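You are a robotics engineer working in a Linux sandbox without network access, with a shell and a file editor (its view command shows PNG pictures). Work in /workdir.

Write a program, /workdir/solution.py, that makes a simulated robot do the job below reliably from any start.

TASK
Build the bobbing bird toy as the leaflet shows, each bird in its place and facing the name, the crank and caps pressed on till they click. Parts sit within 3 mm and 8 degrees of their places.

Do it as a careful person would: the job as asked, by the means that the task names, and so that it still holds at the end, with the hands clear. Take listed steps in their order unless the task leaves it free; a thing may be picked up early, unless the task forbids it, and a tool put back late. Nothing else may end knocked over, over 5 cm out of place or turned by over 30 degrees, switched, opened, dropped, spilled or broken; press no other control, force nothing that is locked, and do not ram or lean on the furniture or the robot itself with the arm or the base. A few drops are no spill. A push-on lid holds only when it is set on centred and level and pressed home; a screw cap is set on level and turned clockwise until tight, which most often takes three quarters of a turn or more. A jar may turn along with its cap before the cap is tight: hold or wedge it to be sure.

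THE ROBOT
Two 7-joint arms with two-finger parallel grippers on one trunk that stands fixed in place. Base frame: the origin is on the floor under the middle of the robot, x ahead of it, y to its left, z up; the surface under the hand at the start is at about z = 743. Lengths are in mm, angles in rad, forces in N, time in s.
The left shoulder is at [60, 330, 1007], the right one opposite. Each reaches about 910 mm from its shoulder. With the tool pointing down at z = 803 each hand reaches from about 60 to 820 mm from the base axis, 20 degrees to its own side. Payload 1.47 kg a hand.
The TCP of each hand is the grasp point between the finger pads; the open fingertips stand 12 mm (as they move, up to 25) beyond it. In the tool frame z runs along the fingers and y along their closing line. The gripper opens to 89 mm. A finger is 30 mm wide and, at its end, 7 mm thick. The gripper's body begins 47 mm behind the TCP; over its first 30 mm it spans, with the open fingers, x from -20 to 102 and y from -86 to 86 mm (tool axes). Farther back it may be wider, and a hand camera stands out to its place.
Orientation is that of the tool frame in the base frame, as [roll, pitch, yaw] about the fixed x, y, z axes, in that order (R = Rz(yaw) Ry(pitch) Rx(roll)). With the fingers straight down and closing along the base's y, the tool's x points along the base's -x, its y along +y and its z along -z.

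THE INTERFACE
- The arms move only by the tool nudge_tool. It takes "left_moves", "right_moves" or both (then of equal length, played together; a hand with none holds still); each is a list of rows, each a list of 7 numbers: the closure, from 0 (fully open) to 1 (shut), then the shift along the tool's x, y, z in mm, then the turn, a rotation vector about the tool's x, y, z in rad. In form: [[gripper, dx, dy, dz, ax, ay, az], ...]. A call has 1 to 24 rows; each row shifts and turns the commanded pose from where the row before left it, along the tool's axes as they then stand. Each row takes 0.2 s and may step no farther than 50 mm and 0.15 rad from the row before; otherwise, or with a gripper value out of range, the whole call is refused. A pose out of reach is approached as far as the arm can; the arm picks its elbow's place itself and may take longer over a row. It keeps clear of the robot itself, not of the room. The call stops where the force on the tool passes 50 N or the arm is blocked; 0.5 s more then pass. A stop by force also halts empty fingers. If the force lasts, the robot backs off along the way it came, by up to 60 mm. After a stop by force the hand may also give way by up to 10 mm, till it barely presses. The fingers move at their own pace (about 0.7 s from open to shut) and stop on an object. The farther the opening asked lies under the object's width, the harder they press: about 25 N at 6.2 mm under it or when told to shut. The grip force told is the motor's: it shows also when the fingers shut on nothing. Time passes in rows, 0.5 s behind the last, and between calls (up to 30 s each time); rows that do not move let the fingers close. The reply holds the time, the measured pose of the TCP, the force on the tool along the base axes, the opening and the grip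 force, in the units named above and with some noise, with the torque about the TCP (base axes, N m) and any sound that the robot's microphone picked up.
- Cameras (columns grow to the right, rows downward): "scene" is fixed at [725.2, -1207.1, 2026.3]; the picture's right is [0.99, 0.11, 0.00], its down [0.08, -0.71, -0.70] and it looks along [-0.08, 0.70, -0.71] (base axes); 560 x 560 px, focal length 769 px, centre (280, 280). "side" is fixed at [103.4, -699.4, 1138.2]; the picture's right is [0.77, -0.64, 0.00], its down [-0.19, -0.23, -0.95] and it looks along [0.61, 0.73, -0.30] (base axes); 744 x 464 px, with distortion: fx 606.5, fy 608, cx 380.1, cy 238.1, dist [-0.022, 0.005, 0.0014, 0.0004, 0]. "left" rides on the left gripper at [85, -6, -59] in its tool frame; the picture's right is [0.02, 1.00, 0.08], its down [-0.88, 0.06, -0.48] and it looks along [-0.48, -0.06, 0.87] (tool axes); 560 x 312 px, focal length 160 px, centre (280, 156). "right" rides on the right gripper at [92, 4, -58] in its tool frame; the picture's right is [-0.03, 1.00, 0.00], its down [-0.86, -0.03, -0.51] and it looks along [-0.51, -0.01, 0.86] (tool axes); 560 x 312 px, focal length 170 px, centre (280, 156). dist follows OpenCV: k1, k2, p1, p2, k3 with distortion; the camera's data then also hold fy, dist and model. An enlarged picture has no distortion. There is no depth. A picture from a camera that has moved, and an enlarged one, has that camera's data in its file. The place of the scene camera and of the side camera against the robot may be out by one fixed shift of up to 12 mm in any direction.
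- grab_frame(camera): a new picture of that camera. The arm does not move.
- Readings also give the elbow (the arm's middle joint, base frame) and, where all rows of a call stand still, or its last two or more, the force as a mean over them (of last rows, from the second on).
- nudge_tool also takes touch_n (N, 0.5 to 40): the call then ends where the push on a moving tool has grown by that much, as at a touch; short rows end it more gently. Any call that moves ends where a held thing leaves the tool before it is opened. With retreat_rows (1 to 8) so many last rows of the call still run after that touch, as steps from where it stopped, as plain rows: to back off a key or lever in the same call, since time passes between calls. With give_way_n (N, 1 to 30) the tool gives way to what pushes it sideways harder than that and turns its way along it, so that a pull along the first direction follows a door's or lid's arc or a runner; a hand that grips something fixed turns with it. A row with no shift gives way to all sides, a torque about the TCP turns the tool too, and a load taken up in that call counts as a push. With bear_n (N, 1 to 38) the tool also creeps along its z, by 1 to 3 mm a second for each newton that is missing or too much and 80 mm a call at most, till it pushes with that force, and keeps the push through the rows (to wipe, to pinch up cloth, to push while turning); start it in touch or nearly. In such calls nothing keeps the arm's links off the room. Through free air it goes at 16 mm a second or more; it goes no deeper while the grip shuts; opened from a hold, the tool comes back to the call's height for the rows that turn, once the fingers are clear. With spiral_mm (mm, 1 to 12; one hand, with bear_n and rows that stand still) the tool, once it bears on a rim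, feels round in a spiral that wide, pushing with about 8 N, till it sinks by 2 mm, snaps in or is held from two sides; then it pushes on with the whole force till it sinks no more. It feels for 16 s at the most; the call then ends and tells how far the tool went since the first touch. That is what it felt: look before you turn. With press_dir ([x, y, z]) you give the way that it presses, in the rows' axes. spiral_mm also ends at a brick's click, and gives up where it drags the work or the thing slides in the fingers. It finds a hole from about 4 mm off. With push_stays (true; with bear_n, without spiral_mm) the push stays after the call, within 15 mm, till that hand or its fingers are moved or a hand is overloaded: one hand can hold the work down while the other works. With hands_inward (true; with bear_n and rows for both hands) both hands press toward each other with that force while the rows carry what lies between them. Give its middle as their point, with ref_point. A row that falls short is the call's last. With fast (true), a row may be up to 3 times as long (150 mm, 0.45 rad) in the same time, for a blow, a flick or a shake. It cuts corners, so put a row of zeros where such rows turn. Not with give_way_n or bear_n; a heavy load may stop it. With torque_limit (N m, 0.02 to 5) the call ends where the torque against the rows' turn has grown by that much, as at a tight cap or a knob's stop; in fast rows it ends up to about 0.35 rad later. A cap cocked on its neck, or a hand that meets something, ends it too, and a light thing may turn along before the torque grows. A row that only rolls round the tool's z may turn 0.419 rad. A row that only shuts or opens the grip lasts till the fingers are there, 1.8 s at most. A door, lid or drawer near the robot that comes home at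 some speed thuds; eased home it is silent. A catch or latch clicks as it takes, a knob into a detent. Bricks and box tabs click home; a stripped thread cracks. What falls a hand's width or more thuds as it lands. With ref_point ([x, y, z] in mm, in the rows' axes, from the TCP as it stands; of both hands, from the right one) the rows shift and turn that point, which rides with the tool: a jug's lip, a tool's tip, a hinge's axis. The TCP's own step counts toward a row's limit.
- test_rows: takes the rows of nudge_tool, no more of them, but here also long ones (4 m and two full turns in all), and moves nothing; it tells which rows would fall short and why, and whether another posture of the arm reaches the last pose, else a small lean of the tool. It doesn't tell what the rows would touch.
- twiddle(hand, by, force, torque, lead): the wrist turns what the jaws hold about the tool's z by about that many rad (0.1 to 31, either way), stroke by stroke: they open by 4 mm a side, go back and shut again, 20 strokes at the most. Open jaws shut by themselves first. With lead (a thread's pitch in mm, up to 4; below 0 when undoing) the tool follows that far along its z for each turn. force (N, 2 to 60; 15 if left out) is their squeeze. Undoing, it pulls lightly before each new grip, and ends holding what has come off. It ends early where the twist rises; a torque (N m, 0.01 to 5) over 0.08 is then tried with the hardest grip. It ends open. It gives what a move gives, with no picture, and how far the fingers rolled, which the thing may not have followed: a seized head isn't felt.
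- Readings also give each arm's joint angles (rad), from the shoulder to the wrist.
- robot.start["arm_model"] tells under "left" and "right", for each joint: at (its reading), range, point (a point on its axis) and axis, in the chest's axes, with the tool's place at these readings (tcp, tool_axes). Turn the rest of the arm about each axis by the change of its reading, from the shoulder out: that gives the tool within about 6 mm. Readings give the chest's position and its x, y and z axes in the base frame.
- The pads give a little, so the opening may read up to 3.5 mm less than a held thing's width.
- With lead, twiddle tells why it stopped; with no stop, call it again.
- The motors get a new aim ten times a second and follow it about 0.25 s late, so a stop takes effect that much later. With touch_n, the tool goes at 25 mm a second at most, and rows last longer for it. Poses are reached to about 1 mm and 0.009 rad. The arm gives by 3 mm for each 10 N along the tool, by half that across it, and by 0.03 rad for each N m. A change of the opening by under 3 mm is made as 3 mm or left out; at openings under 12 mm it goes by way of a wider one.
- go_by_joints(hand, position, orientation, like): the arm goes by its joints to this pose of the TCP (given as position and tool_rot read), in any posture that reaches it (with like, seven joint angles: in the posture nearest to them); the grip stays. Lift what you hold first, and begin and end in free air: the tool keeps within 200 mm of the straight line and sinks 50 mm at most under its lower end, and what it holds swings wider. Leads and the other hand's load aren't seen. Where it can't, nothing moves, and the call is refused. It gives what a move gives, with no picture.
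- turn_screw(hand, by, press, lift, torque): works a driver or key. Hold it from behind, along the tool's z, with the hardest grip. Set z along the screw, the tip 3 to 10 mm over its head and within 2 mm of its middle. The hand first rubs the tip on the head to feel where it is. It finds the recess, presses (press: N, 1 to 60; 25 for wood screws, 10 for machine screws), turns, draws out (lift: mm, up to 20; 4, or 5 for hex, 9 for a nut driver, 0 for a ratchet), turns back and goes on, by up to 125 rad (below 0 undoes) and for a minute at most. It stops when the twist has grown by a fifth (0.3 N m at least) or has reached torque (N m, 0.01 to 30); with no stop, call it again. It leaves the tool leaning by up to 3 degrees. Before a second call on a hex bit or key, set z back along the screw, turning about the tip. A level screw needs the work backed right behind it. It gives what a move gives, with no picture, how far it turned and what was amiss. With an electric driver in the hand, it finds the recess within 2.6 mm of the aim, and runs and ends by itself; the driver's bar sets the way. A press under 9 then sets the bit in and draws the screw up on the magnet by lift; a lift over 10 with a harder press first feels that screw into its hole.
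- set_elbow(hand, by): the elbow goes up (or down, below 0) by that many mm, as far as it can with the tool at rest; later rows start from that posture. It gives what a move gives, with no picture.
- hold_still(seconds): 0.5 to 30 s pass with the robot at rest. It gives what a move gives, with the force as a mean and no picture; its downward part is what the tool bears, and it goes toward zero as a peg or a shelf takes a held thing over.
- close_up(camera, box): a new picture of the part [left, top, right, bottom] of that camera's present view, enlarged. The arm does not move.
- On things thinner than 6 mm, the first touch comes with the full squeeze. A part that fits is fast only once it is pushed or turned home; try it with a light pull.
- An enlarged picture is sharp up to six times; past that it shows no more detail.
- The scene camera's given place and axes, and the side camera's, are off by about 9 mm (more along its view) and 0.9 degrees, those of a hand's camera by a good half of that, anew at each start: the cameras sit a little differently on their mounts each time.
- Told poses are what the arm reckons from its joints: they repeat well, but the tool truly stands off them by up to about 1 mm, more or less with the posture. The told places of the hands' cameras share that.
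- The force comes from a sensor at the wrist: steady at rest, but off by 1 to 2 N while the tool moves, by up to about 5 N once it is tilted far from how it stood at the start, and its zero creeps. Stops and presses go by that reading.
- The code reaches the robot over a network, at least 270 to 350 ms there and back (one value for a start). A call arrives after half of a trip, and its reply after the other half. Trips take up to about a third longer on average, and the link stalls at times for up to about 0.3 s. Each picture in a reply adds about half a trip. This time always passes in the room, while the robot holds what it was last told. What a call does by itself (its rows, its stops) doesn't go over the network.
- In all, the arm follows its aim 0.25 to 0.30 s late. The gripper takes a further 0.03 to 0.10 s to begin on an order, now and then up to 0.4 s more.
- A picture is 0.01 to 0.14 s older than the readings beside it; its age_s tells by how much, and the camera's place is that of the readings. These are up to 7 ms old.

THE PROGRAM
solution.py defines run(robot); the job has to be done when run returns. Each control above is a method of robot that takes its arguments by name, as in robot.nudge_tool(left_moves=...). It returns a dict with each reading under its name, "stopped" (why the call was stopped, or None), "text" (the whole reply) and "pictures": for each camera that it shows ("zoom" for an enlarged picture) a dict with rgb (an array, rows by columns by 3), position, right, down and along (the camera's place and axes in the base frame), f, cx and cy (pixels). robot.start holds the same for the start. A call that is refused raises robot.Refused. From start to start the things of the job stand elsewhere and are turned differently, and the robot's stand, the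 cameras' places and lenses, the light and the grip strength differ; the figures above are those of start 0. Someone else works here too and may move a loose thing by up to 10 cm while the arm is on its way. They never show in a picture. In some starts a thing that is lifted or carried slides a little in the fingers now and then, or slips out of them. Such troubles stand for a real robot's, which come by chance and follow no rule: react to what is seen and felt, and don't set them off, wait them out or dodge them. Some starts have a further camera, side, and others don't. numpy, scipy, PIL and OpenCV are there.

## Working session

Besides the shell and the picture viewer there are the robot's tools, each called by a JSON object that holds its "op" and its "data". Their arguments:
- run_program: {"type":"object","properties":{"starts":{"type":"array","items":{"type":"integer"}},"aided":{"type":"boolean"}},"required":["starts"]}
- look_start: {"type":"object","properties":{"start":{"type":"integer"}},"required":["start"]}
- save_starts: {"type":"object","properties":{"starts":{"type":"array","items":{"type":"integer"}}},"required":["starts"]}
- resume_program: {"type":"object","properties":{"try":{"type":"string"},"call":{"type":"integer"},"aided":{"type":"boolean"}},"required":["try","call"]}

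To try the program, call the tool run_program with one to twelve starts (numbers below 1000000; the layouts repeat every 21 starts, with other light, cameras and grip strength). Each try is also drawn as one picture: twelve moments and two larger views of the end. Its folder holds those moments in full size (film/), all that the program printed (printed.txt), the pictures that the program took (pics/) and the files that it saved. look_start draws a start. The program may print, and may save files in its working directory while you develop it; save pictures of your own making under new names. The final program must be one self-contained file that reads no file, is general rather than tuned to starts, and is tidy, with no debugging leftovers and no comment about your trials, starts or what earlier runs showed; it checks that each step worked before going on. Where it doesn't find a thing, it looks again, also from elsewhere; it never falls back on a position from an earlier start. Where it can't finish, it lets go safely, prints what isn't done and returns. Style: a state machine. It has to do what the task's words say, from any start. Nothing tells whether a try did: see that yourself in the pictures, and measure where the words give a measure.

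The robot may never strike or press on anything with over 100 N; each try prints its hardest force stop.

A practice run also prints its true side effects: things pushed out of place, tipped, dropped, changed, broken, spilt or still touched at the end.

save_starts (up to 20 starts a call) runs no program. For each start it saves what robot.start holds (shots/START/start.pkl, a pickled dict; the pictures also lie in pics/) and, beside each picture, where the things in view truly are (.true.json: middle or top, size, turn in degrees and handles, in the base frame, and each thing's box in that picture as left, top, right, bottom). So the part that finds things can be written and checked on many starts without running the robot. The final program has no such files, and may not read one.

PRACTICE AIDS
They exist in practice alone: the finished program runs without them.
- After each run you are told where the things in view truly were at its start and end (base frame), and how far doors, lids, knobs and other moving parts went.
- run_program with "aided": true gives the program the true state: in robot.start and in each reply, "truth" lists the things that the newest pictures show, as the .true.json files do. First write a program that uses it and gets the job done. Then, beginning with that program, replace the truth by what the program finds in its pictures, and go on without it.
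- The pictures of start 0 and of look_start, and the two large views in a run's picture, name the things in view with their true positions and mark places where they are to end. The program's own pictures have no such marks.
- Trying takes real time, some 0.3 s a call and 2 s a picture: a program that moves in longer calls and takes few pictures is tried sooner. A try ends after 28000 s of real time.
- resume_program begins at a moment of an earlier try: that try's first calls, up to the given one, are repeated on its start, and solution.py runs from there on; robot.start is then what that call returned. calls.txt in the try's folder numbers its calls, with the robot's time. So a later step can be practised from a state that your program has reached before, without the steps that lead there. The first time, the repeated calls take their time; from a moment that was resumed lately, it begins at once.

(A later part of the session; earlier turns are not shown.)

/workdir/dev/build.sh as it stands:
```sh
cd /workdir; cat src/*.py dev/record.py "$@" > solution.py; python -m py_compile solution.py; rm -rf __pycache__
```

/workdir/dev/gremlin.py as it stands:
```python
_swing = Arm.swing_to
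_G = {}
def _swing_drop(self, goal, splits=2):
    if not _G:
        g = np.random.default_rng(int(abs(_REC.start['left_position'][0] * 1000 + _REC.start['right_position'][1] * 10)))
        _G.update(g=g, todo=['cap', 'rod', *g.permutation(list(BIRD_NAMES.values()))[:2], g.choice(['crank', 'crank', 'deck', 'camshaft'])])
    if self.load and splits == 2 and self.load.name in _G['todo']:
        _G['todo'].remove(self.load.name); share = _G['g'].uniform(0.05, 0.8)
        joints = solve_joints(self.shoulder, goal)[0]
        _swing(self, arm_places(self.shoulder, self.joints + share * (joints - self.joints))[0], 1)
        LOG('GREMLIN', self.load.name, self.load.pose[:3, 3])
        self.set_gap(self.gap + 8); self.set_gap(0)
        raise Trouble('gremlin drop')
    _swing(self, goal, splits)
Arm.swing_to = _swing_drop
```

```bash
cd /workdir && cat src/d_vision.py src/g_sight.py
```

```text
# --------------------------------------------------------------------------- pictures


def camera_pose(data):
    """The camera's pose as a picture's data tell it."""
    along = unit(data["along"])
    return frames(data["position"], unit(np.cross(data["down"], along)), along)


class Picture:
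    """One picture, with its camera's pose and the bodies that may hide something in it."""

    SHADES = 100  # kept for each unit of the Lab colours

    def __init__(self, data, pose, screens=(), mat_tint=0.0):
        self.pose, self.screens, self.mat_tint = pose, list(screens), mat_tint
        self.f, self.centre = data["f"], np.array([data["cx"], data["cy"]]) - 0.5
        self.rgb = np.asarray(data["rgb"], np.uint8)
        self.size = np.array(self.rgb.shape[1::-1])
        lab = cv2.GaussianBlur(cv2.cvtColor(self.rgb / np.float32(255), cv2.COLOR_RGB2Lab), (0, 0), 0.7)
        self.lab = np.int16(lab * np.float32([1, 1.5, 1.5]) * self.SHADES)

    @property
    def eye(self):
        return self.pose[:3, 3]

    def project(self, points):
        local = (points - self.eye) @ self.pose[:3, :3]
        return self.centre + self.f * local[..., :2] / np.maximum(local[..., 2:], 1e-3)

    def holds(self, pixels, border=2):
        return np.all((pixels >= border) & (pixels <= self.size - 1 - border), axis=-1)

    def pixels_per_mm(self, point):
        return self.f / max((point - self.eye) @ self.pose[:3, 2], 1.0)

    def shows(self, points, screens=(), margin=0.5):
        """Whether points lie in the picture and nothing known stands before them."""
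        seen = self.holds(self.project(points))
        for shape, pose in self.screens + list(screens):
            back = inv(pose)
            seen[seen] = ~shape.hides(apply(back, points[seen]), apply(back, self.eye), margin)
        return seen

    def colours(self, points):
        return sample(self.rgb, self.project(points)) / 255

    def tints(self, points):
        return -np.diff(np.log(self.colours(points) + 0.02), axis=-1)

    def painted(self, points, tints):
        """How well (0 to 1) the colours seen at some points agree with a paint, or each with its own."""
        tints = np.asarray(tints)
        return 1 / (1 + (norm((self.tints(points) - self.mat_tint - tints[..., :2]) / tints[..., 2:]) / 2.4) ** 6)

    def edge_map(self, low, high, reach):
        """For each of eight directions, how clear an edge runs within reach (pixels) of each pixel in a window."""
        reach, window = int(np.clip(round(reach), 1, 12)), self.lab[low[1]:high[1] + 1, low[0]:high[0] + 1]
        dx, dy = (cv2.Sobel(window, cv2.CV_32F, *order, scale=1 / 8 / self.SHADES) for order in ((1, 0), (0, 1)))
        even, odd = (dy * dy - dx * dx) @ np.ones(3, np.float32), (-2 * dx * dy) @ np.ones(3, np.float32)
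        power = np.hypot(even, odd) + 1e-6
        clarity = np.clip(1.3 * (power ** 0.5 - 0.7) / (power ** 0.5 + 1.5), 0, 1)
        disc = cv2.getStructuringElement(cv2.MORPH_ELLIPSE, (2 * reach + 1, 2 * reach + 1))
        layers = []
        for angle in np.arange(8, dtype=np.float32) * np.float32(np.pi / 4):
            layer = np.uint8(255 * clarity * np.clip(2.5 * (even * np.cos(angle) + odd * np.sin(angle)) / power - 1.2, 0, 1))
            near = cv2.blur(cv2.dilate(layer, disc), (reach | 1, reach | 1))
            layers.append(cv2.addWeighted(near, 0.78, layer, 0.22, 0))
        return np.array(layers)


def sample(image, pixels):
    """An image's values between its pixels, for an array of pixels of any form."""
    flat = pixels.reshape(-1, 2).astype(np.float32)
    padded = np.zeros((len(flat) // 1024 + 1, 1024, 2), np.float32)
    padded.reshape(-1, 2)[:len(flat)] = flat
    values = cv2.remap(image, padded, None, cv2.INTER_LINEAR, borderMode=cv2.BORDER_REPLICATE)
    return values.reshape((-1,) + image.shape[2:])[:len(flat)].reshape(pixels.shape[:-1] + image.shape[2:])


class Outline:
    """The edges of a posed shape that a picture should show, and the picture's edges near them."""

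    PEAKS = 3

    def __init__(self, picture, shape, pose, screens=()):
        index, weights = shape.seen_edges(apply(inv(pose), picture.eye))
        world = apply(pose, shape.points[index])
        seen = picture.shows(world, screens)
        self.picture, self.index, world = picture, index[seen], world[seen]
        self.points = shape.points[self.index]
        self.pixels = picture.project(world)
        along = picture.project(world + 0.1 * shape.tangents[self.index] @ pose[:3, :3].T) - self.pixels
        self.along = unit(along)
        self.across = self.along[:, ::-1] * [1, -1]
        self.weights = weights[seen] * shape.lengths[self.index] * norm(along) * 10

    def find_edges(self, reach):
        """Notes the clearest edges of the same direction within reach (pixels) of each sample."""
        steps = np.arange(-int(reach) - 2, int(reach) + 3)
        grid = (self.pixels[:, None, None] + self.across[:, None, None] * steps[:, None]
                + self.along[:, None, None] * np.array([-1.5, 0, 1.5])[:, None, None])
        colours = sample(self.picture.lab, grid) / np.float32(Picture.SHADES)
        profile = colours.mean(1)
        slope = norm(profile[:, 2:] - profile[:, :-2]) / 2
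        askew = norm(colours[:, 2, 2:-2] - colours[:, 0, 2:-2]) / 3
        before, here, after = slope[:, :-2], slope[:, 1:-1], slope[:, 2:]
        peak = (here > before) & (here >= after) & (askew < 0.6 * here)
        offsets = steps[2:-2] + 0.5 * (before - after) / np.minimum(before - 2 * here + after, -1e-6)
        strength = np.where(peak, np.maximum(here - 0.7, 0) / (here + 1.5), 0)
        best = np.argsort(-strength, axis=1)[:, :self.PEAKS]
        self.strength = np.take_along_axis(strength, best, 1)
        self.offsets = np.where(self.strength > 0, np.take_along_axis(offsets, best, 1), 0)
        return self

    def moved_by(self, pose):
        """How far (pixels) each sample moves across its edge when the shape takes this pose."""
        return dot(self.picture.project(apply(pose, self.points)) - self.pixels, self.across)

    def misses(self, moved, spread):
        """The distance from each moved sample to its likeliest edge, and how likely that edge is."""
        gaps = self.offsets - moved[..., None]
        belief = self.strength / (1 + (gaps / spread) ** 2) ** 2
        best = belief.argmax(-1)[..., None]
        return np.take_along_axis(gaps, best, -1)[..., 0], np.take_along_axis(belief, best, -1)[..., 0]


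def fit_edges(pictures, shape, place, doubts, reaches, screens=(), slack=0.3):
    """Finds the values x for which the shape, posed by place(x, picture), lies on the pictures' edges.

    doubts tell how far each value may stray from 0, reaches (mm) how far edges are sought round by
    round, and slack (mm) how far a camera may stand off its place. Returns x, and for each picture
    the share of the outline that was found.
    """
    n = len(doubts)
    doubts = np.r_[doubts, np.full(3 * len(pictures), slack)]
    x = np.zeros(len(doubts))

    def posed(values, k):
        return shift(*values[n + 3 * k:n + 3 * k + 3]) @ place(values[:n], pictures[k])

    for reach in reaches:
        views = []
        for k, picture in enumerate(pictures):
            pose = posed(x, k)
            zoom = picture.pixels_per_mm(apply(pose, shape.centre))
            outline = Outline(picture, shape, pose, screens).find_edges(max(reach * zoom, 2.5))
            slopes = np.zeros((len(outline.points), len(x)))
            for j in [*range(n), *range(n + 3 * k, n + 3 * k + 3)]:
                slopes[:, j] = outline.moved_by(posed(x + 1e-4 * np.eye(len(x))[j], k)) / 1e-4
            views.append((outline, slopes, max(reach * zoom / 2, 0.8)))
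        step = np.zeros(len(x))
        for _ in range(6):
            matrix, pull = np.diag(doubts ** -2.0), -x / doubts ** 2
            for outline, slopes, spread in views:
                moved = slopes @ step
                gaps, belief = outline.misses(moved, spread)
                weights = 0.3 * belief * outline.weights / spread ** 2
                matrix += slopes.T @ (slopes * weights[:, None])
                pull += slopes.T @ (weights * (gaps + moved))
            step = np.linalg.solve(matrix, pull)
        x += step
    found = [np.sum(outline.weights * np.minimum(outline.misses(slopes @ step, 2 * spread)[1] / 0.4, 1))
             / max(outline.weights.sum(), 20) for outline, slopes, spread in views]
    return x[:n], np.array(found)


def nudged(pose, x, about):
    """A pose shifted by x[:3] and turned by x[3:6] about a point given in its own axes."""
    return shift(*x[:3]) @ turn(x[3:6], apply(pose, about)) @ pose



def match_edges(picture, shape, poses, spots, reach, count=64):
    """How much of the shape's outline a picture has, for each pose shifted to each of some nearby spots."""
    middle, corners = spots.mean(0), apply(poses, shape.corners).reshape(-1, 3)
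    bounds = zip(spots.min(0) + corners.min(0) - reach, spots.max(0) + corners.max(0) + reach)
    pixels = np.clip(picture.project(np.array(list(itertools.product(*bounds)))), 0, picture.size - 1).astype(int)
    low, high = pixels.min(0), pixels.max(0)
    layers = picture.edge_map(low, high, reach * picture.pixels_per_mm(middle))
    shifts, centre = np.float32((spots - middle) @ picture.pose[:3, :3]), np.float32(picture.centre + 0.5 - low)
    scores = np.zeros((len(poses), len(spots)))
    for k, pose in enumerate(inv(picture.pose) @ shift(*middle) @ poses):
        index, weights = shape.edges_toward(inv(pose)[:3, 3])
        points, tangents = apply(pose, shape.points[index]), shape.tangents[index] @ pose[:3, :3].T
        along = tangents[:, :2] - points[:, :2] * tangents[:, 2:] / points[:, 2:]
        run = np.cumsum(weights * shape.lengths[index] * norm(along))
        picked = np.searchsorted(run, (np.arange(count) + 0.5) * run[-1] / count)
        direction = np.round(np.arctan2(along[picked, 1], along[picked, 0]) * 8 / np.pi).astype(int) % 8
        x, y, z = np.float32(points[picked]).T[:, None] + shifts.T[..., None]
        columns = np.clip(picture.f * x / z + centre[0], 0, layers.shape[2] - 1).astype(int)
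        rows = np.clip(picture.f * y / z + centre[1], 0, layers.shape[1] - 1).astype(int)
        scores[k] = layers[direction, rows, columns].mean(1) / 255
    return scores


def search(pictures, shape, poses, spots, reach, screens=(), count=1):
    """The likeliest distinct placings of a shape: one of the poses, shifted to one of the spots."""
    scores, views = np.zeros((len(poses), len(spots)), np.float32), np.full(len(spots), 0.3)
    cells = np.unique(spots[:, :2] // (40 * reach), axis=0, return_inverse=True)[1].ravel()
    middles = spots + apply(poses, shape.centre[None]).mean(0)
    for picture in pictures:
        seen = picture.shows(middles, screens)
        views += seen
        for cell in np.unique(cells[seen]):
            chosen = seen & (cells == cell)
            scores[:, chosen] += match_edges(picture, shape, poses, spots[chosen], reach)
    best, found = scores.max(0, initial=0) / views, []
    while len(found) < count and best.max(initial=0) > 0:
        k = best.argmax()
        found.append((best[k], shift(*spots[k]) @ poses[scores[:, k].argmax()]))
        best[norm(spots - spots[k]) < 4 * reach] = 0
    return found


def grid(xs, ys, step, z=0.0):
    """Points spread over a level rectangle."""
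    x, y = np.mgrid[xs[0]:xs[1] + 1e-6:step, ys[0]:ys[1] + 1e-6:step].reshape(2, -1)
    return np.c_[x, y, np.full(len(x), z)]


def headings(pose, degrees):
    """A pose turned about the upright through the origin by each of some angles."""
    return np.array([turn(Z * angle) @ pose for angle in np.radians(degrees)])


# --------------------------------------------------------------------------- finding things

SURE, LIKELY = 0.72, 0.58  # likeness at which a sighting is trusted at once, and when nothing better shows


def stretch(factor):
    return np.diag([factor, factor, factor, 1.0])


def find_board(pictures, height):
    """The board's pose and scale: its mat is the dark oblong with bright table all round."""
    step, shape, best = 5, mat_shape(1.0), (-np.inf,)
    inner, outer = (tuple(((2 * BOARD_HALF[::-1] * share + extra) // step).astype(int) | 1)
                    for share, extra in ((0.98, 0), (0.98, 70)))
    for heading in headings(np.eye(4), np.arange(-30, 31, 3)):
        points = apply(shift(640, 0, height) @ heading, grid((-400, 400), (-750, 750), step))
        brightness, views = np.zeros((2, len(points)))
        for picture in pictures:
            seen, red = picture.shows(points), picture.colours(points)[:, 0]
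            brightness += seen * np.clip(red / np.percentile(red[seen], 75) - 0.72, -0.2, 0.2)
            views += seen
        chart = (brightness / np.maximum(views, 1)).reshape(800 // step + 1, -1)
        within, around = (cv2.boxFilter(chart, -1, size, normalize=False, borderType=cv2.BORDER_CONSTANT).ravel()
                          for size in (inner, outer))
        contrast = around - 1.4 * within
        if contrast.max() > best[0]:
            best = (contrast.max(), shift(*points[contrast.argmax()]) @ heading)
    pose = best[1]

    def place(x, picture):
        return shift(*x[:3]) @ pose @ turn(Z * x[3]) @ stretch(0.98 + x[4])

    x, found = fit_edges(pictures, shape, place, [30, 30, 3, 0.1, 0.03], (25, 15, 8, 5), slack=4)
    return place([*x[:4], 0.02], None), 0.98 + x[4], found.max()


def fit_pose(pictures, shape, pose, doubts, reaches, screens=()):
    """The pose near a given one that lies on the pictures' edges; doubts are for its shift and its turn."""
    def place(x, _=None):
        return nudged(pose, x, shape.centre)

    slack = 0.6 if len(pictures) > 1 else 0.01
    return place(fit_edges(pictures, shape, place, doubts, reaches, screens, slack)[0])


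def free_doubts(shape):
    return [10, 10, 10] + [10 / shape.radius] * 3


def level_doubts(shape):
    return [10, 10, 0.01, 1e-5, 1e-5, 10 / shape.radius]


def calibrate(pictures, hands, frame, scale):
    """Finds how the cameras truly sit on the hands, from pictures of the frame from many sides and ranges.

    hands tells for each picture which of the two took it. Returns a correction of each camera's pose,
    the frame's pose, the kit's scale, and the share of the frame's outline found in each picture.
    """
    shape, sighted = frame_shape(scale), []
    poses = headings(shift(*-frame[:3, 3]) @ frame, np.add.outer((0, 180), range(-6, 7, 3)).ravel())
    for picture in pictures:
        ray = unit(picture.eye - apply(frame, shape.centre))
        spots = np.vstack([frame[:3, 3] + grid((-27, 27), (-27, 27), 3) + ray * depth for depth in range(-32, 33, 8)])
        scores = match_edges(picture, shape, poses, spots, 3)
        pose = shift(*spots[scores.max(0).argmax()]) @ poses[scores.max(1).argmax()]
        sighted.append(fit_pose([picture], shape, pose, free_doubts(shape), (4, 2, 1)))
    sighted = np.array(sighted)
    turns = np.arctan2(sighted[:, :3, 0] @ frame[:3, 1], sighted[:, :3, 0] @ frame[:3, 0])
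    frame = frame @ turn(Z * (np.median(wrap(2 * turns)) / 2 + np.pi * (np.cos(turns).sum() < 0)))

    def correction(x, hand):
        return shift(*x[5 + 6 * hand:8 + 6 * hand]) @ turn(x[8 + 6 * hand:11 + 6 * hand])

    def standing(x):
        return frame @ shift(*x[:3]) @ turn(Z * x[3])

    def place(x, picture):
        camera = picture.pose @ correction(x, hands[pictures.index(picture)])
        return picture.pose @ inv(camera) @ standing(x) @ stretch(1 + x[4])

    def misses(x):
        apart = [(picture.project(apply(place(x, picture), shape.corners))
                  - picture.project(apply(pose, shape.corners))) / picture.pixels_per_mm(pose[:3, 3])
                 for picture, pose in zip(pictures, sighted)]
        return np.r_[np.ravel(apart), x / doubts]

    doubts = np.array([30, 30, 30, 0.1, 0.05] + ([8] * 3 + [0.012] * 3) * 2)
    rough = least_squares(misses, 0 * doubts, x_scale=doubts, loss="soft_l1", f_scale=0.5, max_nfev=40).x
    fine, found = fit_edges(pictures, shape, lambda x, picture: place(rough + x, picture), doubts, (2, 1, 0.7))
    x = rough + fine
    return [correction(x, hand) for hand in (0, 1)], standing(x), scale * (1 + x[4]), found


def outline_found(pictures, shape, pose, screens=()):
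    """The share of a posed shape's outline that the pictures have; of several, each may be aimed a little amiss."""
    found = whole = 0.0
    for picture in pictures:
        zoom = picture.pixels_per_mm(apply(pose, shape.centre))
        spread, amiss = max(zoom, 1.6), 0.005 * picture.f * (len(pictures) > 1)
        outline = Outline(picture, shape, pose, screens).find_edges(2 * spread + amiss)
        shifts = grid((-1, 1), (-1, 1), 0.25)[:, :2]
        belief = outline.misses(amiss * shifts @ outline.across.T, spread)[1]
        found += np.max(np.minimum(belief / 0.4, 1) @ outline.weights * (1 - 0.08 * dot(shifts, shifts))) / zoom
        whole += outline.weights.sum() / zoom
    return found / max(whole, shape.radius)


def skin_in_view(picture, shape, pose, screens):
    """Which of a posed shape's skin points face the camera, and which of them the picture shows."""
    eye = apply(inv(pose), picture.eye)
    facing = dot(shape.normals, unit(eye - shape.skin)) > 0.3
    facing[facing] = ~shape.hides(shape.skin[facing], eye, -0.2)
    seen = facing.copy()
    seen[facing] = picture.shows(apply(pose, shape.skin[facing]), screens)
    return facing, seen


def exposure(picture, shape, pose, screens):
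    """The share of a posed shape that is in a picture's view."""
    facing, seen = skin_in_view(picture, shape, pose, screens)
    return seen.sum() / max(facing.sum(), 1)


def likeness(pictures, shape, pose, screens=()):
    """How well (0 to 1) the pictures show the shape in a pose, by its outline and by its paints."""
    skin, tints = apply(pose, shape.skin), np.array([TINTS[paint] for paint in shape.paints])
    painted = whole = 0.0
    for picture in pictures:
        seen = skin_in_view(picture, shape, pose, screens)[1]
        painted += picture.painted(skin[seen], tints[seen]).sum()
        whole += seen.sum()
    return outline_found(pictures, shape, pose, screens) * min(0.4 + painted / max(whole, 1), 1)


def best_fit(pictures, shape, start, doubts, screens):
    """The likeness and pose of a shape that lies near a given pose; a poor fit is sought again from farther off."""
    best = (-1, start)
    for reaches in ((4, 2, 1, 0.6), (9, 6, 4, 2, 1, 0.6), (15, 12, 9, 6, 4, 2, 1, 0.6)):
        if best[0] < 0.85:
            pose = fit_pose(pictures, shape, start, doubts, reaches, screens)
            best = max(best, (likeness(pictures, shape, pose, screens) - (reaches[0] - 4) / 200, pose), key=lambda fit: fit[0])
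    return best


def fit_in_fingers(picture, tool, shape, in_hand, screens):
    """How a part sits in the fingers, how much of it is found, and whether it has slid or turned between them."""
    def fit(start, doubts):
        def place(x, _=None):
            return tool @ shift(*x[:3]) @ turn(x[3:], (0, 0, 15)) @ start

        x = fit_edges([picture], shape, place, doubts, (3, 1.5, 0.8, 0.5), screens, 0.01)[0]
        return inv(tool) @ place(x), outline_found([picture], shape, place(x), screens), norm(x * [1, 1, 1, 20, 20, 20])

    best = fit(in_hand, [0.5, 0.3, 0.5, 0.02, 0.03, 0.02])
    slid = best[1] < 0.7 or best[2] > 1.2
    if slid:
        poses = np.array([tool @ turn(Y * angle, (0, 0, 15)) @ in_hand for angle in np.radians(range(-45, 46, 3))])
        slides = grid((-14, 14), (-8, 20), 1)[:, [0, 2, 1]] @ tool[:3, :3].T
        scores = match_edges(picture, shape, shift(*-tool[:3, 3]) @ poses, tool[:3, 3] + slides, 1)
        starts = [inv(tool) @ shift(*slides[scores[k].argmax()]) @ poses[k] for k in np.argsort(-scores.max(1))[:4]]
        fits = [fit(start, [5, 0.5, 5, 0.04, 0.3, 0.04]) for start in [best[0], *starts]]
        best = max(fits, key=lambda found: found[1] + 0.05 * (found is fits[0]))
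    return *best[:2], slid


def right_way_round(pictures, part, pose, screens):
    """Some parts look much the same end for end; one small feature tells which way they point."""
    shape = part.shape
    if part.kind == "camshaft":
        other, feature = turn(np.pi * np.array([np.cos(CAM_PHASES[1]), np.sin(CAM_PHASES[1]), 0])), shape.solids[1:2]
    elif part.kind == "frame":
        other, feature = turn(np.pi * Z), [solid for solid in shape.solids if solid.paint == "pale"]
    elif part.kind == "deck":
        return max((pose, pose @ turn(np.pi * Z)), key=lambda way: likeness(pictures, shape, way, screens))
    else:
        return pose
    rest = Bulk([solid for solid in shape.solids if solid not in feature])
    feature = Shape(feature, step=1.0)
    return max((pose, pose @ other), key=lambda way: likeness(pictures, feature, way, [*screens, (rest, way)]))


def bedded(shape, pose, terrain):
    """A level pose lifted and tipped as uneven ground under the shape asks."""
    skin, middle = apply(pose, shape.skin), apply(pose, shape.centre)
    lift = np.maximum(terrain.height(skin) - skin[:, 2], terrain.height(skin).min() - skin[:, 2].min() - 5)
    levers = np.c_[np.ones(len(skin)), (skin - middle)[:, :2]]
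    rise, along_x, along_y = linprog([1, 0, 0], -levers, -lift, bounds=[(None, None), (-0.4, 0.4), (-0.4, 0.4)]).x
    return nudged(pose, [0, 0, rise, along_y, -along_x, 0], shape.centre)


def sightings(pictures, part, spots, screens, terrain, count):
    """Pairs of likeness and pose, the best first, for where a part may lie on one of some spots."""
    shape, found = part.shape, []
    reach = 4 if shape.radius > 60 else 2
    spots = spots[np.all(spots[:, :2] // 2 % (reach // 2) == 0, axis=1)]
    for rank, underside in enumerate(part.undersides):
        poses = part.lying(underside)
        middles = spots + np.minimum(apply(poses[0], shape.centre), 12 if part.kind == "frame" else 40)
        probes = middles + np.outer((0, 16) if part.kind == "bird" else 0, Z)[:, None]
        votes, views = np.zeros((2, len(spots)))
        for picture in pictures:
            seen = picture.shows(middles, screens)
            votes += seen * picture.painted(probes, TINTS[part.paint]).max(0)
            views += seen
        for _, rough in search(pictures, shape, poses, spots[votes > 0.45 * views], reach, screens, count + 1):
            near = [picture for picture in pictures if picture.shows(apply(rough, shape.corners)).mean() > 0.5]
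            reaches = (1.5 * reach, reach, 2, 1)
            level = fit_pose(near, shape, rough, level_doubts(shape), reaches, screens)
            found.append((likeness(near, shape, level, screens) - 0.02 * bool(rank), level))
            for start in [level] + [bedded(shape, rough, terrain)] * (reach > 2):
                pose = fit_pose(near, shape, start, free_doubts(shape), reaches, screens)
                found.append((likeness(near, shape, pose, screens) - 0.02 * bool(rank) - 0.04, pose))
    return sorted(found, key=lambda sighting: -sighting[0])


def joined(part, members):
    """The shape of a part together with others that are built into it."""
    solids = [solid.moved(inv(part.pose) @ member.pose) for member in members for solid in member.shape.solids]
    return Shape(part.shape.solids + solids, step=3.0) if members else part.shape


def find_toy(pictures, frame, members, height):
    """Where the frame has gone, with the parts that are built into it; its old pose if it isn't seen."""
    toy = joined(frame, members)
    spots = grid((-130, 130), (-130, 130), 5, height) + frame.pose[:3, 3] * [1, 1, 0]
    for _, rough in search(pictures, toy, headings(np.eye(4), range(0, 360, 5)), spots, 4, count=4):
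        pose = fit_pose(pictures, toy, rough, level_doubts(toy), (6, 4, 2, 1))
        pose = pose if len(members) > 1 else right_way_round(pictures, frame, pose, [])
        LOG("toy", likeness(pictures, toy, pose), pose[:3, 3])
        if likeness(pictures, toy, pose) > LIKELY:
            return pose
    return frame.pose


def read_bird_order(picture, sheet):
    """The birds' paints from the far end to the crank, as the leaflet's view from above has them.

    sheet is the leaflet's pose, with x up the page and y to its left. Also tells how sure (0 to 1) that is.
    """
    middles, best = apply(sheet, grid((10, 110), (-230, 230), 2)), (0, None)
    for pitch in (25, 28, 31):
        columns = [middles[:, None] + [sheet[:3, :3] @ (up, -k * pitch / 2, 0) for up in (-6, 0, 6)]
                   for k in range(-3, 4)]
        light = [picture.colours(column).mean((1, 2)) for column in columns]
        deck = np.mean([picture.painted(column, TINTS["dark"]) for column in columns[::2]], axis=(0, 2))
        deck *= picture.shows(columns[0][:, 1]) & picture.shows(columns[-1][:, 1])
        birds = [{"red": picture.painted(columns[k], TINTS["red"]).mean(1),
                  "green": picture.painted(columns[k], TINTS["green"]).mean(1),
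                  "pale": np.clip(2 * light[k] / (np.max(light[::2], axis=0) + 0.01) - 2, 0, 1)} for k in (1, 3, 5)]
        for order in itertools.permutations(BIRD_NAMES):
            sureness = np.max(deck * np.prod([bird[paint] for bird, paint in zip(birds, order)], axis=0))
            best = max(best, (sureness, order), key=lambda reading: reading[0])
    return best
```

```bash
cd /workdir && sh dev/build.sh dev/gremlin.py && df -h . | tail -1 && du -sh runs
```

```text
/dev/vda        252G  3.4G   78G   5% /
1.8G	runs
```

{"op": "run_program", "data": {"starts": [33,32,34,36,37,38,39,40]}}

```text
start 33: the program ran to its end; ended at 875 s after 437 calls; force stops 0; side effects: none; picture: runs/015_start33/film.png
truly, at the start (base frame, mm): toy frame middle [653.0, 11.0, 811.0], turned 91.0 degrees; camshaft middle [761.0, -79.0, 786.0], turned -178.0 degrees; guide deck middle [528.0, 97.0, 770.0], turned 71.0 degrees; push rod middle [735.0, 211.0, 791.0], turned 6.0 degrees; whittled bird middle [634.0, -395.0, 786.0], turned -56.0 degrees; push rod middle [737.0, 163.0, 791.0], turned 6.0 degrees; whittled bird middle [770.0, -374.0, 786.0], turned 126.0 degrees; push rod middle [739.0, 114.0, 791.0], turned 97.0 degrees; whittled bird middle [682.0, -318.0, 786.0], turned 44.0 degrees; acorn cap middle [688.0, 203.0, 771.0], turned -170.0 degrees; acorn cap middle [820.0, 7.0, 771.0], turned 59.0 degrees; crank disc middle [611.0, -291.0, 781.0], turned 2.0 degrees
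truly, at the end (base frame, mm): toy frame middle [654.0, 14.0, 811.0], turned 92.0 degrees; camshaft middle [653.0, 17.0, 806.0], turned 2.0 degrees; guide deck middle [654.0, 15.0, 841.0], turned 92.0 degrees; push rod middle [735.0, 211.0, 791.0], turned 6.0 degrees; whittled bird middle [634.0, -395.0, 786.0], turned -56.0 degrees; push rod middle [737.0, 163.0, 791.0], turned 6.0 degrees; whittled bird middle [770.0, -374.0, 786.0], turned 126.0 degrees; push rod middle [739.0, 114.0, 791.0], turned 97.0 degrees; whittled bird middle [682.0, -318.0, 786.0], turned 44.0 degrees; acorn cap middle [559.0, 1.0, 770.0], turned 135.0 degrees; acorn cap middle [820.0, 7.0, 771.0], turned 59.0 degrees; crank disc middle [651.0, 122.0, 806.0], turned -178.0 degrees; duster middle [619.0, -535.0, 769.0], its own corners [[707.0, -536.0, 750.0], [595.0, -599.0, 750.0], [621.0, -486.0, 750.0], [683.0, -520.0, 788.0]], 18% lying open
camshaft: gremlin drop
camshaft: the camshaft isn't where it should be
deck: the frame isn't where it should be
cap: gremlin drop
cap: the left arm: it found no way there; nothing moved
cap: no free way for the left hand
cap: no free way for the left hand
cap: no free way for the left hand
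cap: no free way for the left hand
cap: no free way for the left hand
cap: no free way for the left hand
cap: no free way for the left hand
Not done: cap, cap, rod, rod, rod, red bird, white bird, green bird
sim 875 s, real 1126 s, cpu 146 s, calls 437, peak 285 MB

start 32: the program ran to its end; ended at 815 s after 372 calls; force stops 0; side effects: none; picture: runs/015_start32/film.png
truly, at the start (base frame, mm): toy frame middle [610.0, -123.0, 803.0], turned 74.0 degrees; camshaft middle [733.0, -48.0, 777.0], turned 3.0 degrees; guide deck middle [509.0, 143.0, 762.0], turned 40.0 degrees; push rod middle [701.0, 243.0, 783.0], turned -173.0 degrees; whittled bird middle [772.0, -348.0, 778.0], turned 151.0 degrees; push rod middle [704.0, 194.0, 783.0], turned 7.0 degrees; whittled bird middle [778.0, -285.0, 778.0], turned -85.0 degrees; push rod middle [707.0, 145.0, 783.0], turned -173.0 degrees; whittled bird middle [735.0, -209.0, 778.0], turned -121.0 degrees; acorn cap middle [700.0, 328.0, 750.0], turned -141.0 degrees; acorn cap middle [658.0, 90.0, 763.0], turned 175.0 degrees; crank disc middle [588.0, -263.0, 773.0], turned 3.0 degrees; bobbing bird toy project board middle [645.0, -50.0, 760.0], turned -87.0 degrees
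truly, at the end (base frame, mm): toy frame middle [611.0, -123.0, 803.0], turned 74.0 degrees; camshaft middle [612.0, -120.0, 799.0], turned 164.0 degrees; guide deck middle [509.0, 143.0, 762.0], turned 40.0 degrees; push rod middle [701.0, 243.0, 783.0], turned -173.0 degrees; whittled bird middle [772.0, -348.0, 778.0], turned 151.0 degrees; push rod middle [704.0, 194.0, 783.0], turned 7.0 degrees; whittled bird middle [778.0, -285.0, 778.0], turned -85.0 degrees; push rod middle [707.0, 145.0, 783.0], turned -173.0 degrees; whittled bird middle [735.0, -209.0, 778.0], turned -121.0 degrees; acorn cap middle [700.0, 328.0, 750.0], turned -141.0 degrees; acorn cap middle [658.0, 90.0, 763.0], turned 175.0 degrees; crank disc middle [537.0, 48.0, 761.0], turned 4.0 degrees; duster middle [594.0, -496.0, 761.0], its own corners [[681.0, -494.0, 742.0], [572.0, -561.0, 742.0], [593.0, -447.0, 742.0], [657.0, -478.0, 779.0]], 18% lying open
camshaft: the right hand was stopped: stopped in row 3 (right hand): the held thing left the tool; the commanded pose is now the measured one
crank: gremlin drop
Not done: crank, deck, cap, cap, rod, rod, rod, red bird, white bird, green bird
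sim 814 s, real 1127 s, cpu 187 s, calls 372, peak 288 MB

start 34: the program ran to its end; ended at 876 s after 469 calls; force stops 0; side effects: none; picture: runs/015_start34/film.png
truly, at the start (base frame, mm): toy frame middle [642.0, -2.0, 798.0], turned -86.0 degrees; camshaft middle [762.0, -10.0, 773.0], turned 173.0 degrees; guide deck middle [551.0, 274.0, 758.0], turned 5.0 degrees; push rod middle [759.0, 280.0, 778.0], turned 66.0 degrees; whittled bird middle [743.0, -333.0, 774.0], turned -113.0 degrees; push rod middle [775.0, 227.0, 778.0], turned -4.0 degrees; whittled bird middle [627.0, -313.0, 774.0], turned 84.0 degrees; push rod middle [770.0, 180.0, 778.0], turned 175.0 degrees; whittled bird middle [629.0, -148.0, 774.0], turned 89.0 degrees; acorn cap middle [731.0, 296.0, 759.0], turned -41.0 degrees; acorn cap middle [737.0, 146.0, 759.0], turned 160.0 degrees; crank disc middle [586.0, -191.0, 769.0], turned -7.0 degrees; bobbing bird toy project board middle [677.0, 4.0, 756.0], turned -97.0 degrees; duster middle [543.0, -433.0, 758.0], its own corners [[630.0, -446.0, 739.0], [510.0, -493.0, 739.0], [551.0, -385.0, 739.0], [608.0, -427.0, 776.0]], 18% lying open
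truly, at the end (base frame, mm): toy frame middle [642.0, -4.0, 798.0], turned -86.0 degrees; camshaft middle [643.0, -7.0, 794.0], turned 4.0 degrees; guide deck middle [643.0, -4.0, 827.0], turned -86.0 degrees; push rod middle [639.0, 44.0, 840.0], turned 4.0 degrees; whittled bird middle [640.0, 44.0, 882.0], turned -87.0 degrees; push rod middle [643.0, -4.0, 835.0], turned 4.0 degrees; whittled bird middle [646.0, -4.0, 877.0], turned -86.0 degrees; push rod middle [645.0, -51.0, 836.0], turned -176.0 degrees; whittled bird middle [647.0, -51.0, 878.0], turned -86.0 degrees; acorn cap middle [667.0, -83.0, 845.0], turned 155.0 degrees; acorn cap middle [656.0, 78.0, 845.0], turned 156.0 degrees; crank disc middle [649.0, -109.0, 793.0], turned 4.0 degrees; duster middle [543.0, -433.0, 758.0], its own corners [[630.0, -446.0, 739.0], [510.0, -493.0, 739.0], [551.0, -385.0, 739.0], [608.0, -427.0, 776.0]], 18% lying open; yellow plug middle [373.0, -612.0, 745.0], turned -136.0 degrees; yellow lead middle [278.0, -575.0, 742.0]
crank: gremlin drop
deck: gremlin drop
cap: gremlin drop
rod: gremlin drop
white bird: gremlin drop
The toy is built.
sim 876 s, real 1150 s, cpu 136 s, calls 469, peak 295 MB

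start 36: the program ran to its end; ended at 1108 s after 576 calls; force stops 0; side effects: none; picture: runs/015_start36/film.png
truly, at the start (base frame, mm): toy frame middle [597.0, -4.0, 795.0], turned -91.0 degrees; camshaft middle [730.0, -25.0, 771.0], turned -2.0 degrees; guide deck middle [501.0, 182.0, 756.0], turned -145.0 degrees; push rod middle [699.0, 260.0, 776.0], turned -157.0 degrees; whittled bird middle [772.0, -356.0, 771.0], turned 80.0 degrees; push rod middle [742.0, 192.0, 776.0], turned -176.0 degrees; whittled bird middle [721.0, -264.0, 771.0], turned 123.0 degrees; push rod middle [722.0, 165.0, 776.0], turned 92.0 degrees; whittled bird middle [742.0, -206.0, 771.0], turned -87.0 degrees; acorn cap middle [638.0, 206.0, 757.0], turned 92.0 degrees; acorn cap middle [758.0, -107.0, 757.0], turned 91.0 degrees; crank disc middle [571.0, -220.0, 766.0], turned -2.0 degrees; duster middle [555.0, -458.0, 755.0], its own corners [[641.0, -464.0, 736.0], [527.0, -521.0, 736.0], [558.0, -410.0, 736.0], [618.0, -446.0, 774.0]], 18% lying open; bobbing bird toy project board middle [645.0, -18.0, 754.0], turned -92.0 degrees
truly, at the end (base frame, mm): toy frame middle [595.0, -4.0, 795.0], turned -93.0 degrees; camshaft middle [596.0, -7.0, 792.0], turned -2.0 degrees; guide deck middle [596.0, -3.0, 824.0], turned -92.0 degrees; push rod middle [593.0, -51.0, 833.0], turned 178.0 degrees; whittled bird middle [602.0, 44.0, 879.0], turned -92.0 degrees; push rod middle [596.0, -3.0, 833.0], turned 178.0 degrees; whittled bird middle [600.0, -3.0, 875.0], turned -92.0 degrees; push rod middle [598.0, 44.0, 837.0], turned 88.0 degrees; whittled bird middle [595.0, -51.0, 875.0], turned -93.0 degrees; acorn cap middle [611.0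, -85.0, 842.0], turned 71.0 degrees; acorn cap middle [618.0, 76.0, 842.0], turned 102.0 degrees; crank disc middle [591.0, -109.0, 791.0], turned -3.0 degrees; duster middle [555.0, -458.0, 755.0], its own corners [[641.0, -464.0, 736.0], [527.0, -521.0, 736.0], [558.0, -410.0, 736.0], [618.0, -446.0, 774.0]], 18% lying open
camshaft: gremlin drop
cap: gremlin drop
rod: gremlin drop
red bird: it can't be put there as it now sits in the fingers
white bird: gremlin drop
green bird: gremlin drop
The toy is built.
sim 1108 s, real 1365 s, cpu 150 s, calls 576, peak 283 MB

start 37: the program ran to its end; ended at 718 s after 318 calls; force stops 0; side effects: none; picture: runs/015_start37/film.png
truly, at the start (base frame, mm): toy frame middle [617.0, 52.0, 794.0], turned -90.0 degrees; camshaft middle [732.0, 29.0, 768.0], turned 176.0 degrees; guide deck middle [488.0, 229.0, 751.0], turned -14.0 degrees; push rod middle [738.0, 328.0, 773.0], turned -179.0 degrees; whittled bird middle [688.0, -102.0, 768.0], turned 49.0 degrees; push rod middle [735.0, 278.0, 773.0], turned -10.0 degrees; whittled bird middle [638.0, -279.0, 768.0], turned -82.0 degrees; push rod middle [731.0, 229.0, 773.0], turned -91.0 degrees; whittled bird middle [704.0, -187.0, 768.0], turned -158.0 degrees; acorn cap middle [611.0, 315.0, 753.0], turned -170.0 degrees; acorn cap middle [804.0, 134.0, 753.0], turned -2.0 degrees; crank disc middle [556.0, -169.0, 763.0], turned -4.0 degrees
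truly, at the end (base frame, mm): toy frame middle [617.0, 52.0, 794.0], turned -90.0 degrees; camshaft middle [618.0, 48.0, 790.0], turned -180.0 degrees; guide deck middle [488.0, 229.0, 751.0], turned -14.0 degrees; push rod middle [738.0, 328.0, 773.0], turned -179.0 degrees; whittled bird middle [688.0, -102.0, 768.0], turned 49.0 degrees; push rod middle [735.0, 278.0, 773.0], turned -10.0 degrees; whittled bird middle [638.0, -279.0, 768.0], turned -82.0 degrees; push rod middle [731.0, 229.0, 773.0], turned -91.0 degrees; whittled bird middle [704.0, -187.0, 768.0], turned -158.0 degrees; acorn cap middle [611.0, 315.0, 753.0], turned -170.0 degrees; acorn cap middle [804.0, 134.0, 753.0], turned -2.0 degrees; crank disc middle [545.0, -248.0, 751.0], turned 4.0 degrees; duster middle [534.0, -396.0, 750.0], its own corners [[620.0, -405.0, 732.0], [503.0, -458.0, 732.0], [539.0, -348.0, 732.0], [599.0, -387.0, 767.0]], 17% lying open; yellow plug middle [330.0, -589.0, 738.0], turned -33.0 degrees; yellow plug middle [373.0, -619.0, 738.0], turned -45.0 degrees
crank: gremlin drop
Not done: crank, deck, cap, cap, rod, rod, rod, red bird, white bird, green bird
sim 718 s, real 968 s, cpu 149 s, calls 318, peak 290 MB

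start 38: the program ran to its end; ended at 1043 s after 572 calls; force stops 0; side effects: none; picture: runs/015_start38/film.png
truly, at the start (base frame, mm): toy frame middle [574.0, -100.0, 802.0], turned 58.0 degrees; camshaft middle [724.0, -47.0, 777.0], turned -2.0 degrees; guide deck middle [521.0, 210.0, 762.0], turned 78.0 degrees; push rod middle [694.0, 244.0, 782.0], turned 102.0 degrees; whittled bird middle [747.0, -372.0, 777.0], turned 133.0 degrees; push rod middle [717.0, 190.0, 782.0], turned 94.0 degrees; whittled bird middle [647.0, -312.0, 777.0], turned -19.0 degrees; push rod middle [716.0, 143.0, 782.0], turned -92.0 degrees; whittled bird middle [778.0, -229.0, 777.0], turned -111.0 degrees; acorn cap middle [788.0, 291.0, 763.0], turned 45.0 degrees; acorn cap middle [679.0, 120.0, 763.0], turned 75.0 degrees; crank disc middle [565.0, -242.0, 773.0], turned -2.0 degrees; duster middle [549.0, -480.0, 762.0], its own corners [[636.0, -486.0, 743.0], [521.0, -543.0, 743.0], [552.0, -432.0, 743.0], [613.0, -468.0, 780.0]], 18% lying open; bobbing bird toy project board middle [639.0, -40.0, 760.0], turned -92.0 degrees
truly, at the end (base frame, mm): toy frame middle [575.0, -17.0, 802.0], turned 58.0 degrees; camshaft middle [576.0, -14.0, 798.0], turned -32.0 degrees; guide deck middle [575.0, -17.0, 831.0], turned 58.0 degrees; push rod middle [575.0, -16.0, 840.0], turned -32.0 degrees; whittled bird middle [550.0, -56.0, 885.0], turned 58.0 degrees; push rod middle [551.0, -57.0, 844.0], turned 58.0 degrees; whittled bird middle [573.0, -14.0, 882.0], turned 58.0 degrees; push rod middle [601.0, 24.0, 839.0], turned -122.0 degrees; whittled bird middle [600.0, 24.0, 880.0], turned 57.0 degrees; acorn cap middle [516.0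, -75.0, 849.0], turned 33.0 degrees; crank disc middle [631.0, 72.0, 797.0], turned 148.0 degrees; duster middle [549.0, -480.0, 762.0], its own corners [[636.0, -486.0, 743.0], [521.0, -543.0, 743.0], [552.0, -432.0, 743.0], [613.0, -468.0, 780.0]], 18% lying open
camshaft: gremlin drop
cap: gremlin drop
rod: gremlin drop
white bird: gremlin drop
green bird: gremlin drop
green bird: no hand can take it from where it lies to its place
green bird: no hand can take it from where it lies to its place
green bird: no hand can take it from where it lies to its place
green bird: no hand can take it from where it lies to its place
green bird: the fingers didn't close on it as they should
The toy is built.
sim 1043 s, real 1289 s, cpu 134 s, calls 572, peak 285 MB

start 39: the program ran to its end; ended at 660 s after 371 calls; force stops 0; side effects: none; picture: runs/015_start39/film.png
truly, at the start (base frame, mm): toy frame middle [586.0, -23.0, 803.0], turned -90.0 degrees; camshaft middle [729.0, -29.0, 779.0], turned -176.0 degrees; guide deck middle [430.0, 162.0, 760.0], turned -149.0 degrees; push rod middle [674.0, 253.0, 784.0], turned -179.0 degrees; whittled bird middle [684.0, -269.0, 779.0], turned 93.0 degrees; push rod middle [699.0, 206.0, 784.0], turned 99.0 degrees; whittled bird middle [772.0, -231.0, 779.0], turned -3.0 degrees; push rod middle [702.0, 159.0, 784.0], turned 6.0 degrees; whittled bird middle [780.0, -335.0, 779.0], turned 89.0 degrees; acorn cap middle [716.0, 301.0, 765.0], turned 151.0 degrees; acorn cap middle [607.0, -158.0, 765.0], turned -133.0 degrees; crank disc middle [593.0, -256.0, 774.0], turned -7.0 degrees; bobbing bird toy project board middle [644.0, -31.0, 762.0], turned -86.0 degrees
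truly, at the end (base frame, mm): toy frame middle [585.0, -23.0, 803.0], turned -89.0 degrees; camshaft middle [585.0, -26.0, 800.0], turned -179.0 degrees; guide deck middle [585.0, -24.0, 832.0], turned -89.0 degrees; push rod middle [538.0, 206.0, 784.0], turned -29.0 degrees; whittled bird middle [684.0, -269.0, 779.0], turned 93.0 degrees; push rod middle [585.0, 24.0, 845.0], turned 91.0 degrees; whittled bird middle [771.0, -231.0, 779.0], turned -3.0 degrees; push rod middle [585.0, -24.0, 841.0], turned 1.0 degrees; whittled bird middle [780.0, -335.0, 779.0], turned 89.0 degrees; acorn cap middle [605.0, -104.0, 850.0], turned -123.0 degrees; crank disc middle [587.0, -128.0, 799.0], turned 1.0 degrees; duster middle [597.0, -478.0, 763.0], its own corners [[684.0, -474.0, 745.0], [576.0, -543.0, 745.0], [596.0, -429.0, 745.0], [660.0, -460.0, 782.0]], 18% lying open
deck: gremlin drop
cap: gremlin drop
rod: gremlin drop
rod: the left arm: it found no way there; nothing moved
rod: the left arm: it found no way there; nothing moved
rod: the left arm: it found no way there; nothing moved
rod: the left arm: it found no way there; nothing moved
rod: the left arm: it found no way there; nothing moved
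rod: the left arm: it found no way there; nothing moved
rod: the left arm: it found no way there; nothing moved
rod: the left arm: it found no way there; nothing moved
rod: the left arm: it found no way there; nothing moved
Not done: rod, red bird, white bird, green bird
sim 660 s, real 887 s, cpu 98 s, calls 371, peak 295 MB

start 40: the program ran to its end; ended at 865 s after 454 calls; force stops 0; side effects: none; picture: runs/015_start40/film.png
truly, at the start (base frame, mm): toy frame middle [564.0, -26.0, 789.0], turned -107.0 degrees; camshaft middle [707.0, -32.0, 765.0], turned 0.0 degrees; guide deck middle [489.0, 162.0, 751.0], turned 82.0 degrees; push rod middle [691.0, 248.0, 770.0], turned -178.0 degrees; whittled bird middle [759.0, -175.0, 765.0], turned -73.0 degrees; push rod middle [691.0, 201.0, 770.0], turned 90.0 degrees; whittled bird middle [749.0, -282.0, 765.0], turned 136.0 degrees; push rod middle [692.0, 154.0, 770.0], turned -88.0 degrees; whittled bird middle [607.0, -310.0, 765.0], turned 129.0 degrees; acorn cap middle [731.0, 271.0, 751.0], turned -138.0 degrees; acorn cap middle [753.0, 133.0, 751.0], turned -136.0 degrees; crank disc middle [558.0, -231.0, 761.0], turned 1.0 degrees
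truly, at the end (base frame, mm): toy frame middle [479.0, 267.0, 788.0], turned -41.0 degrees; camshaft middle [482.0, 266.0, 784.0], turned 4.0 degrees; guide deck middle [478.0, 267.0, 816.0], turned -41.0 degrees; push rod middle [691.0, 248.0, 770.0], turned -178.0 degrees; whittled bird middle [759.0, -175.0, 765.0], turned -73.0 degrees; push rod middle [691.0, 201.0, 770.0], turned 90.0 degrees; whittled bird middle [749.0, -282.0, 765.0], turned 136.0 degrees; push rod middle [691.0, 154.0, 770.0], turned -90.0 degrees; whittled bird middle [607.0, -310.0, 765.0], turned 129.0 degrees; acorn cap middle [543.0, 298.0, 750.0], turned 89.0 degrees; acorn cap middle [430.0, 334.0, 832.0], turned -100.0 degrees; crank disc middle [558.0, 199.0, 787.0], turned -5.0 degrees; duster middle [549.0, -472.0, 750.0], its own corners [[636.0, -474.0, 731.0], [524.0, -536.0, 731.0], [551.0, -424.0, 731.0], [613.0, -458.0, 769.0]], 18% lying open
crank: gremlin drop
cap: gremlin drop
cap: the fingers met something on their way down
cap: the fingers met something on their way down
cap: the cap isn't where it should be
cap: the cap isn't where it should be
cap: the cap isn't where it should be
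cap: the fingers met something on their way down
cap: the fingers met something on their way down
cap: the fingers met something on their way down
cap: the right arm: it found no way there; nothing moved
Not done: cap, rod, rod, rod, red bird, white bird, green bird
sim 865 s, real 1131 s, cpu 187 s, calls 454, peak 314 MB
```

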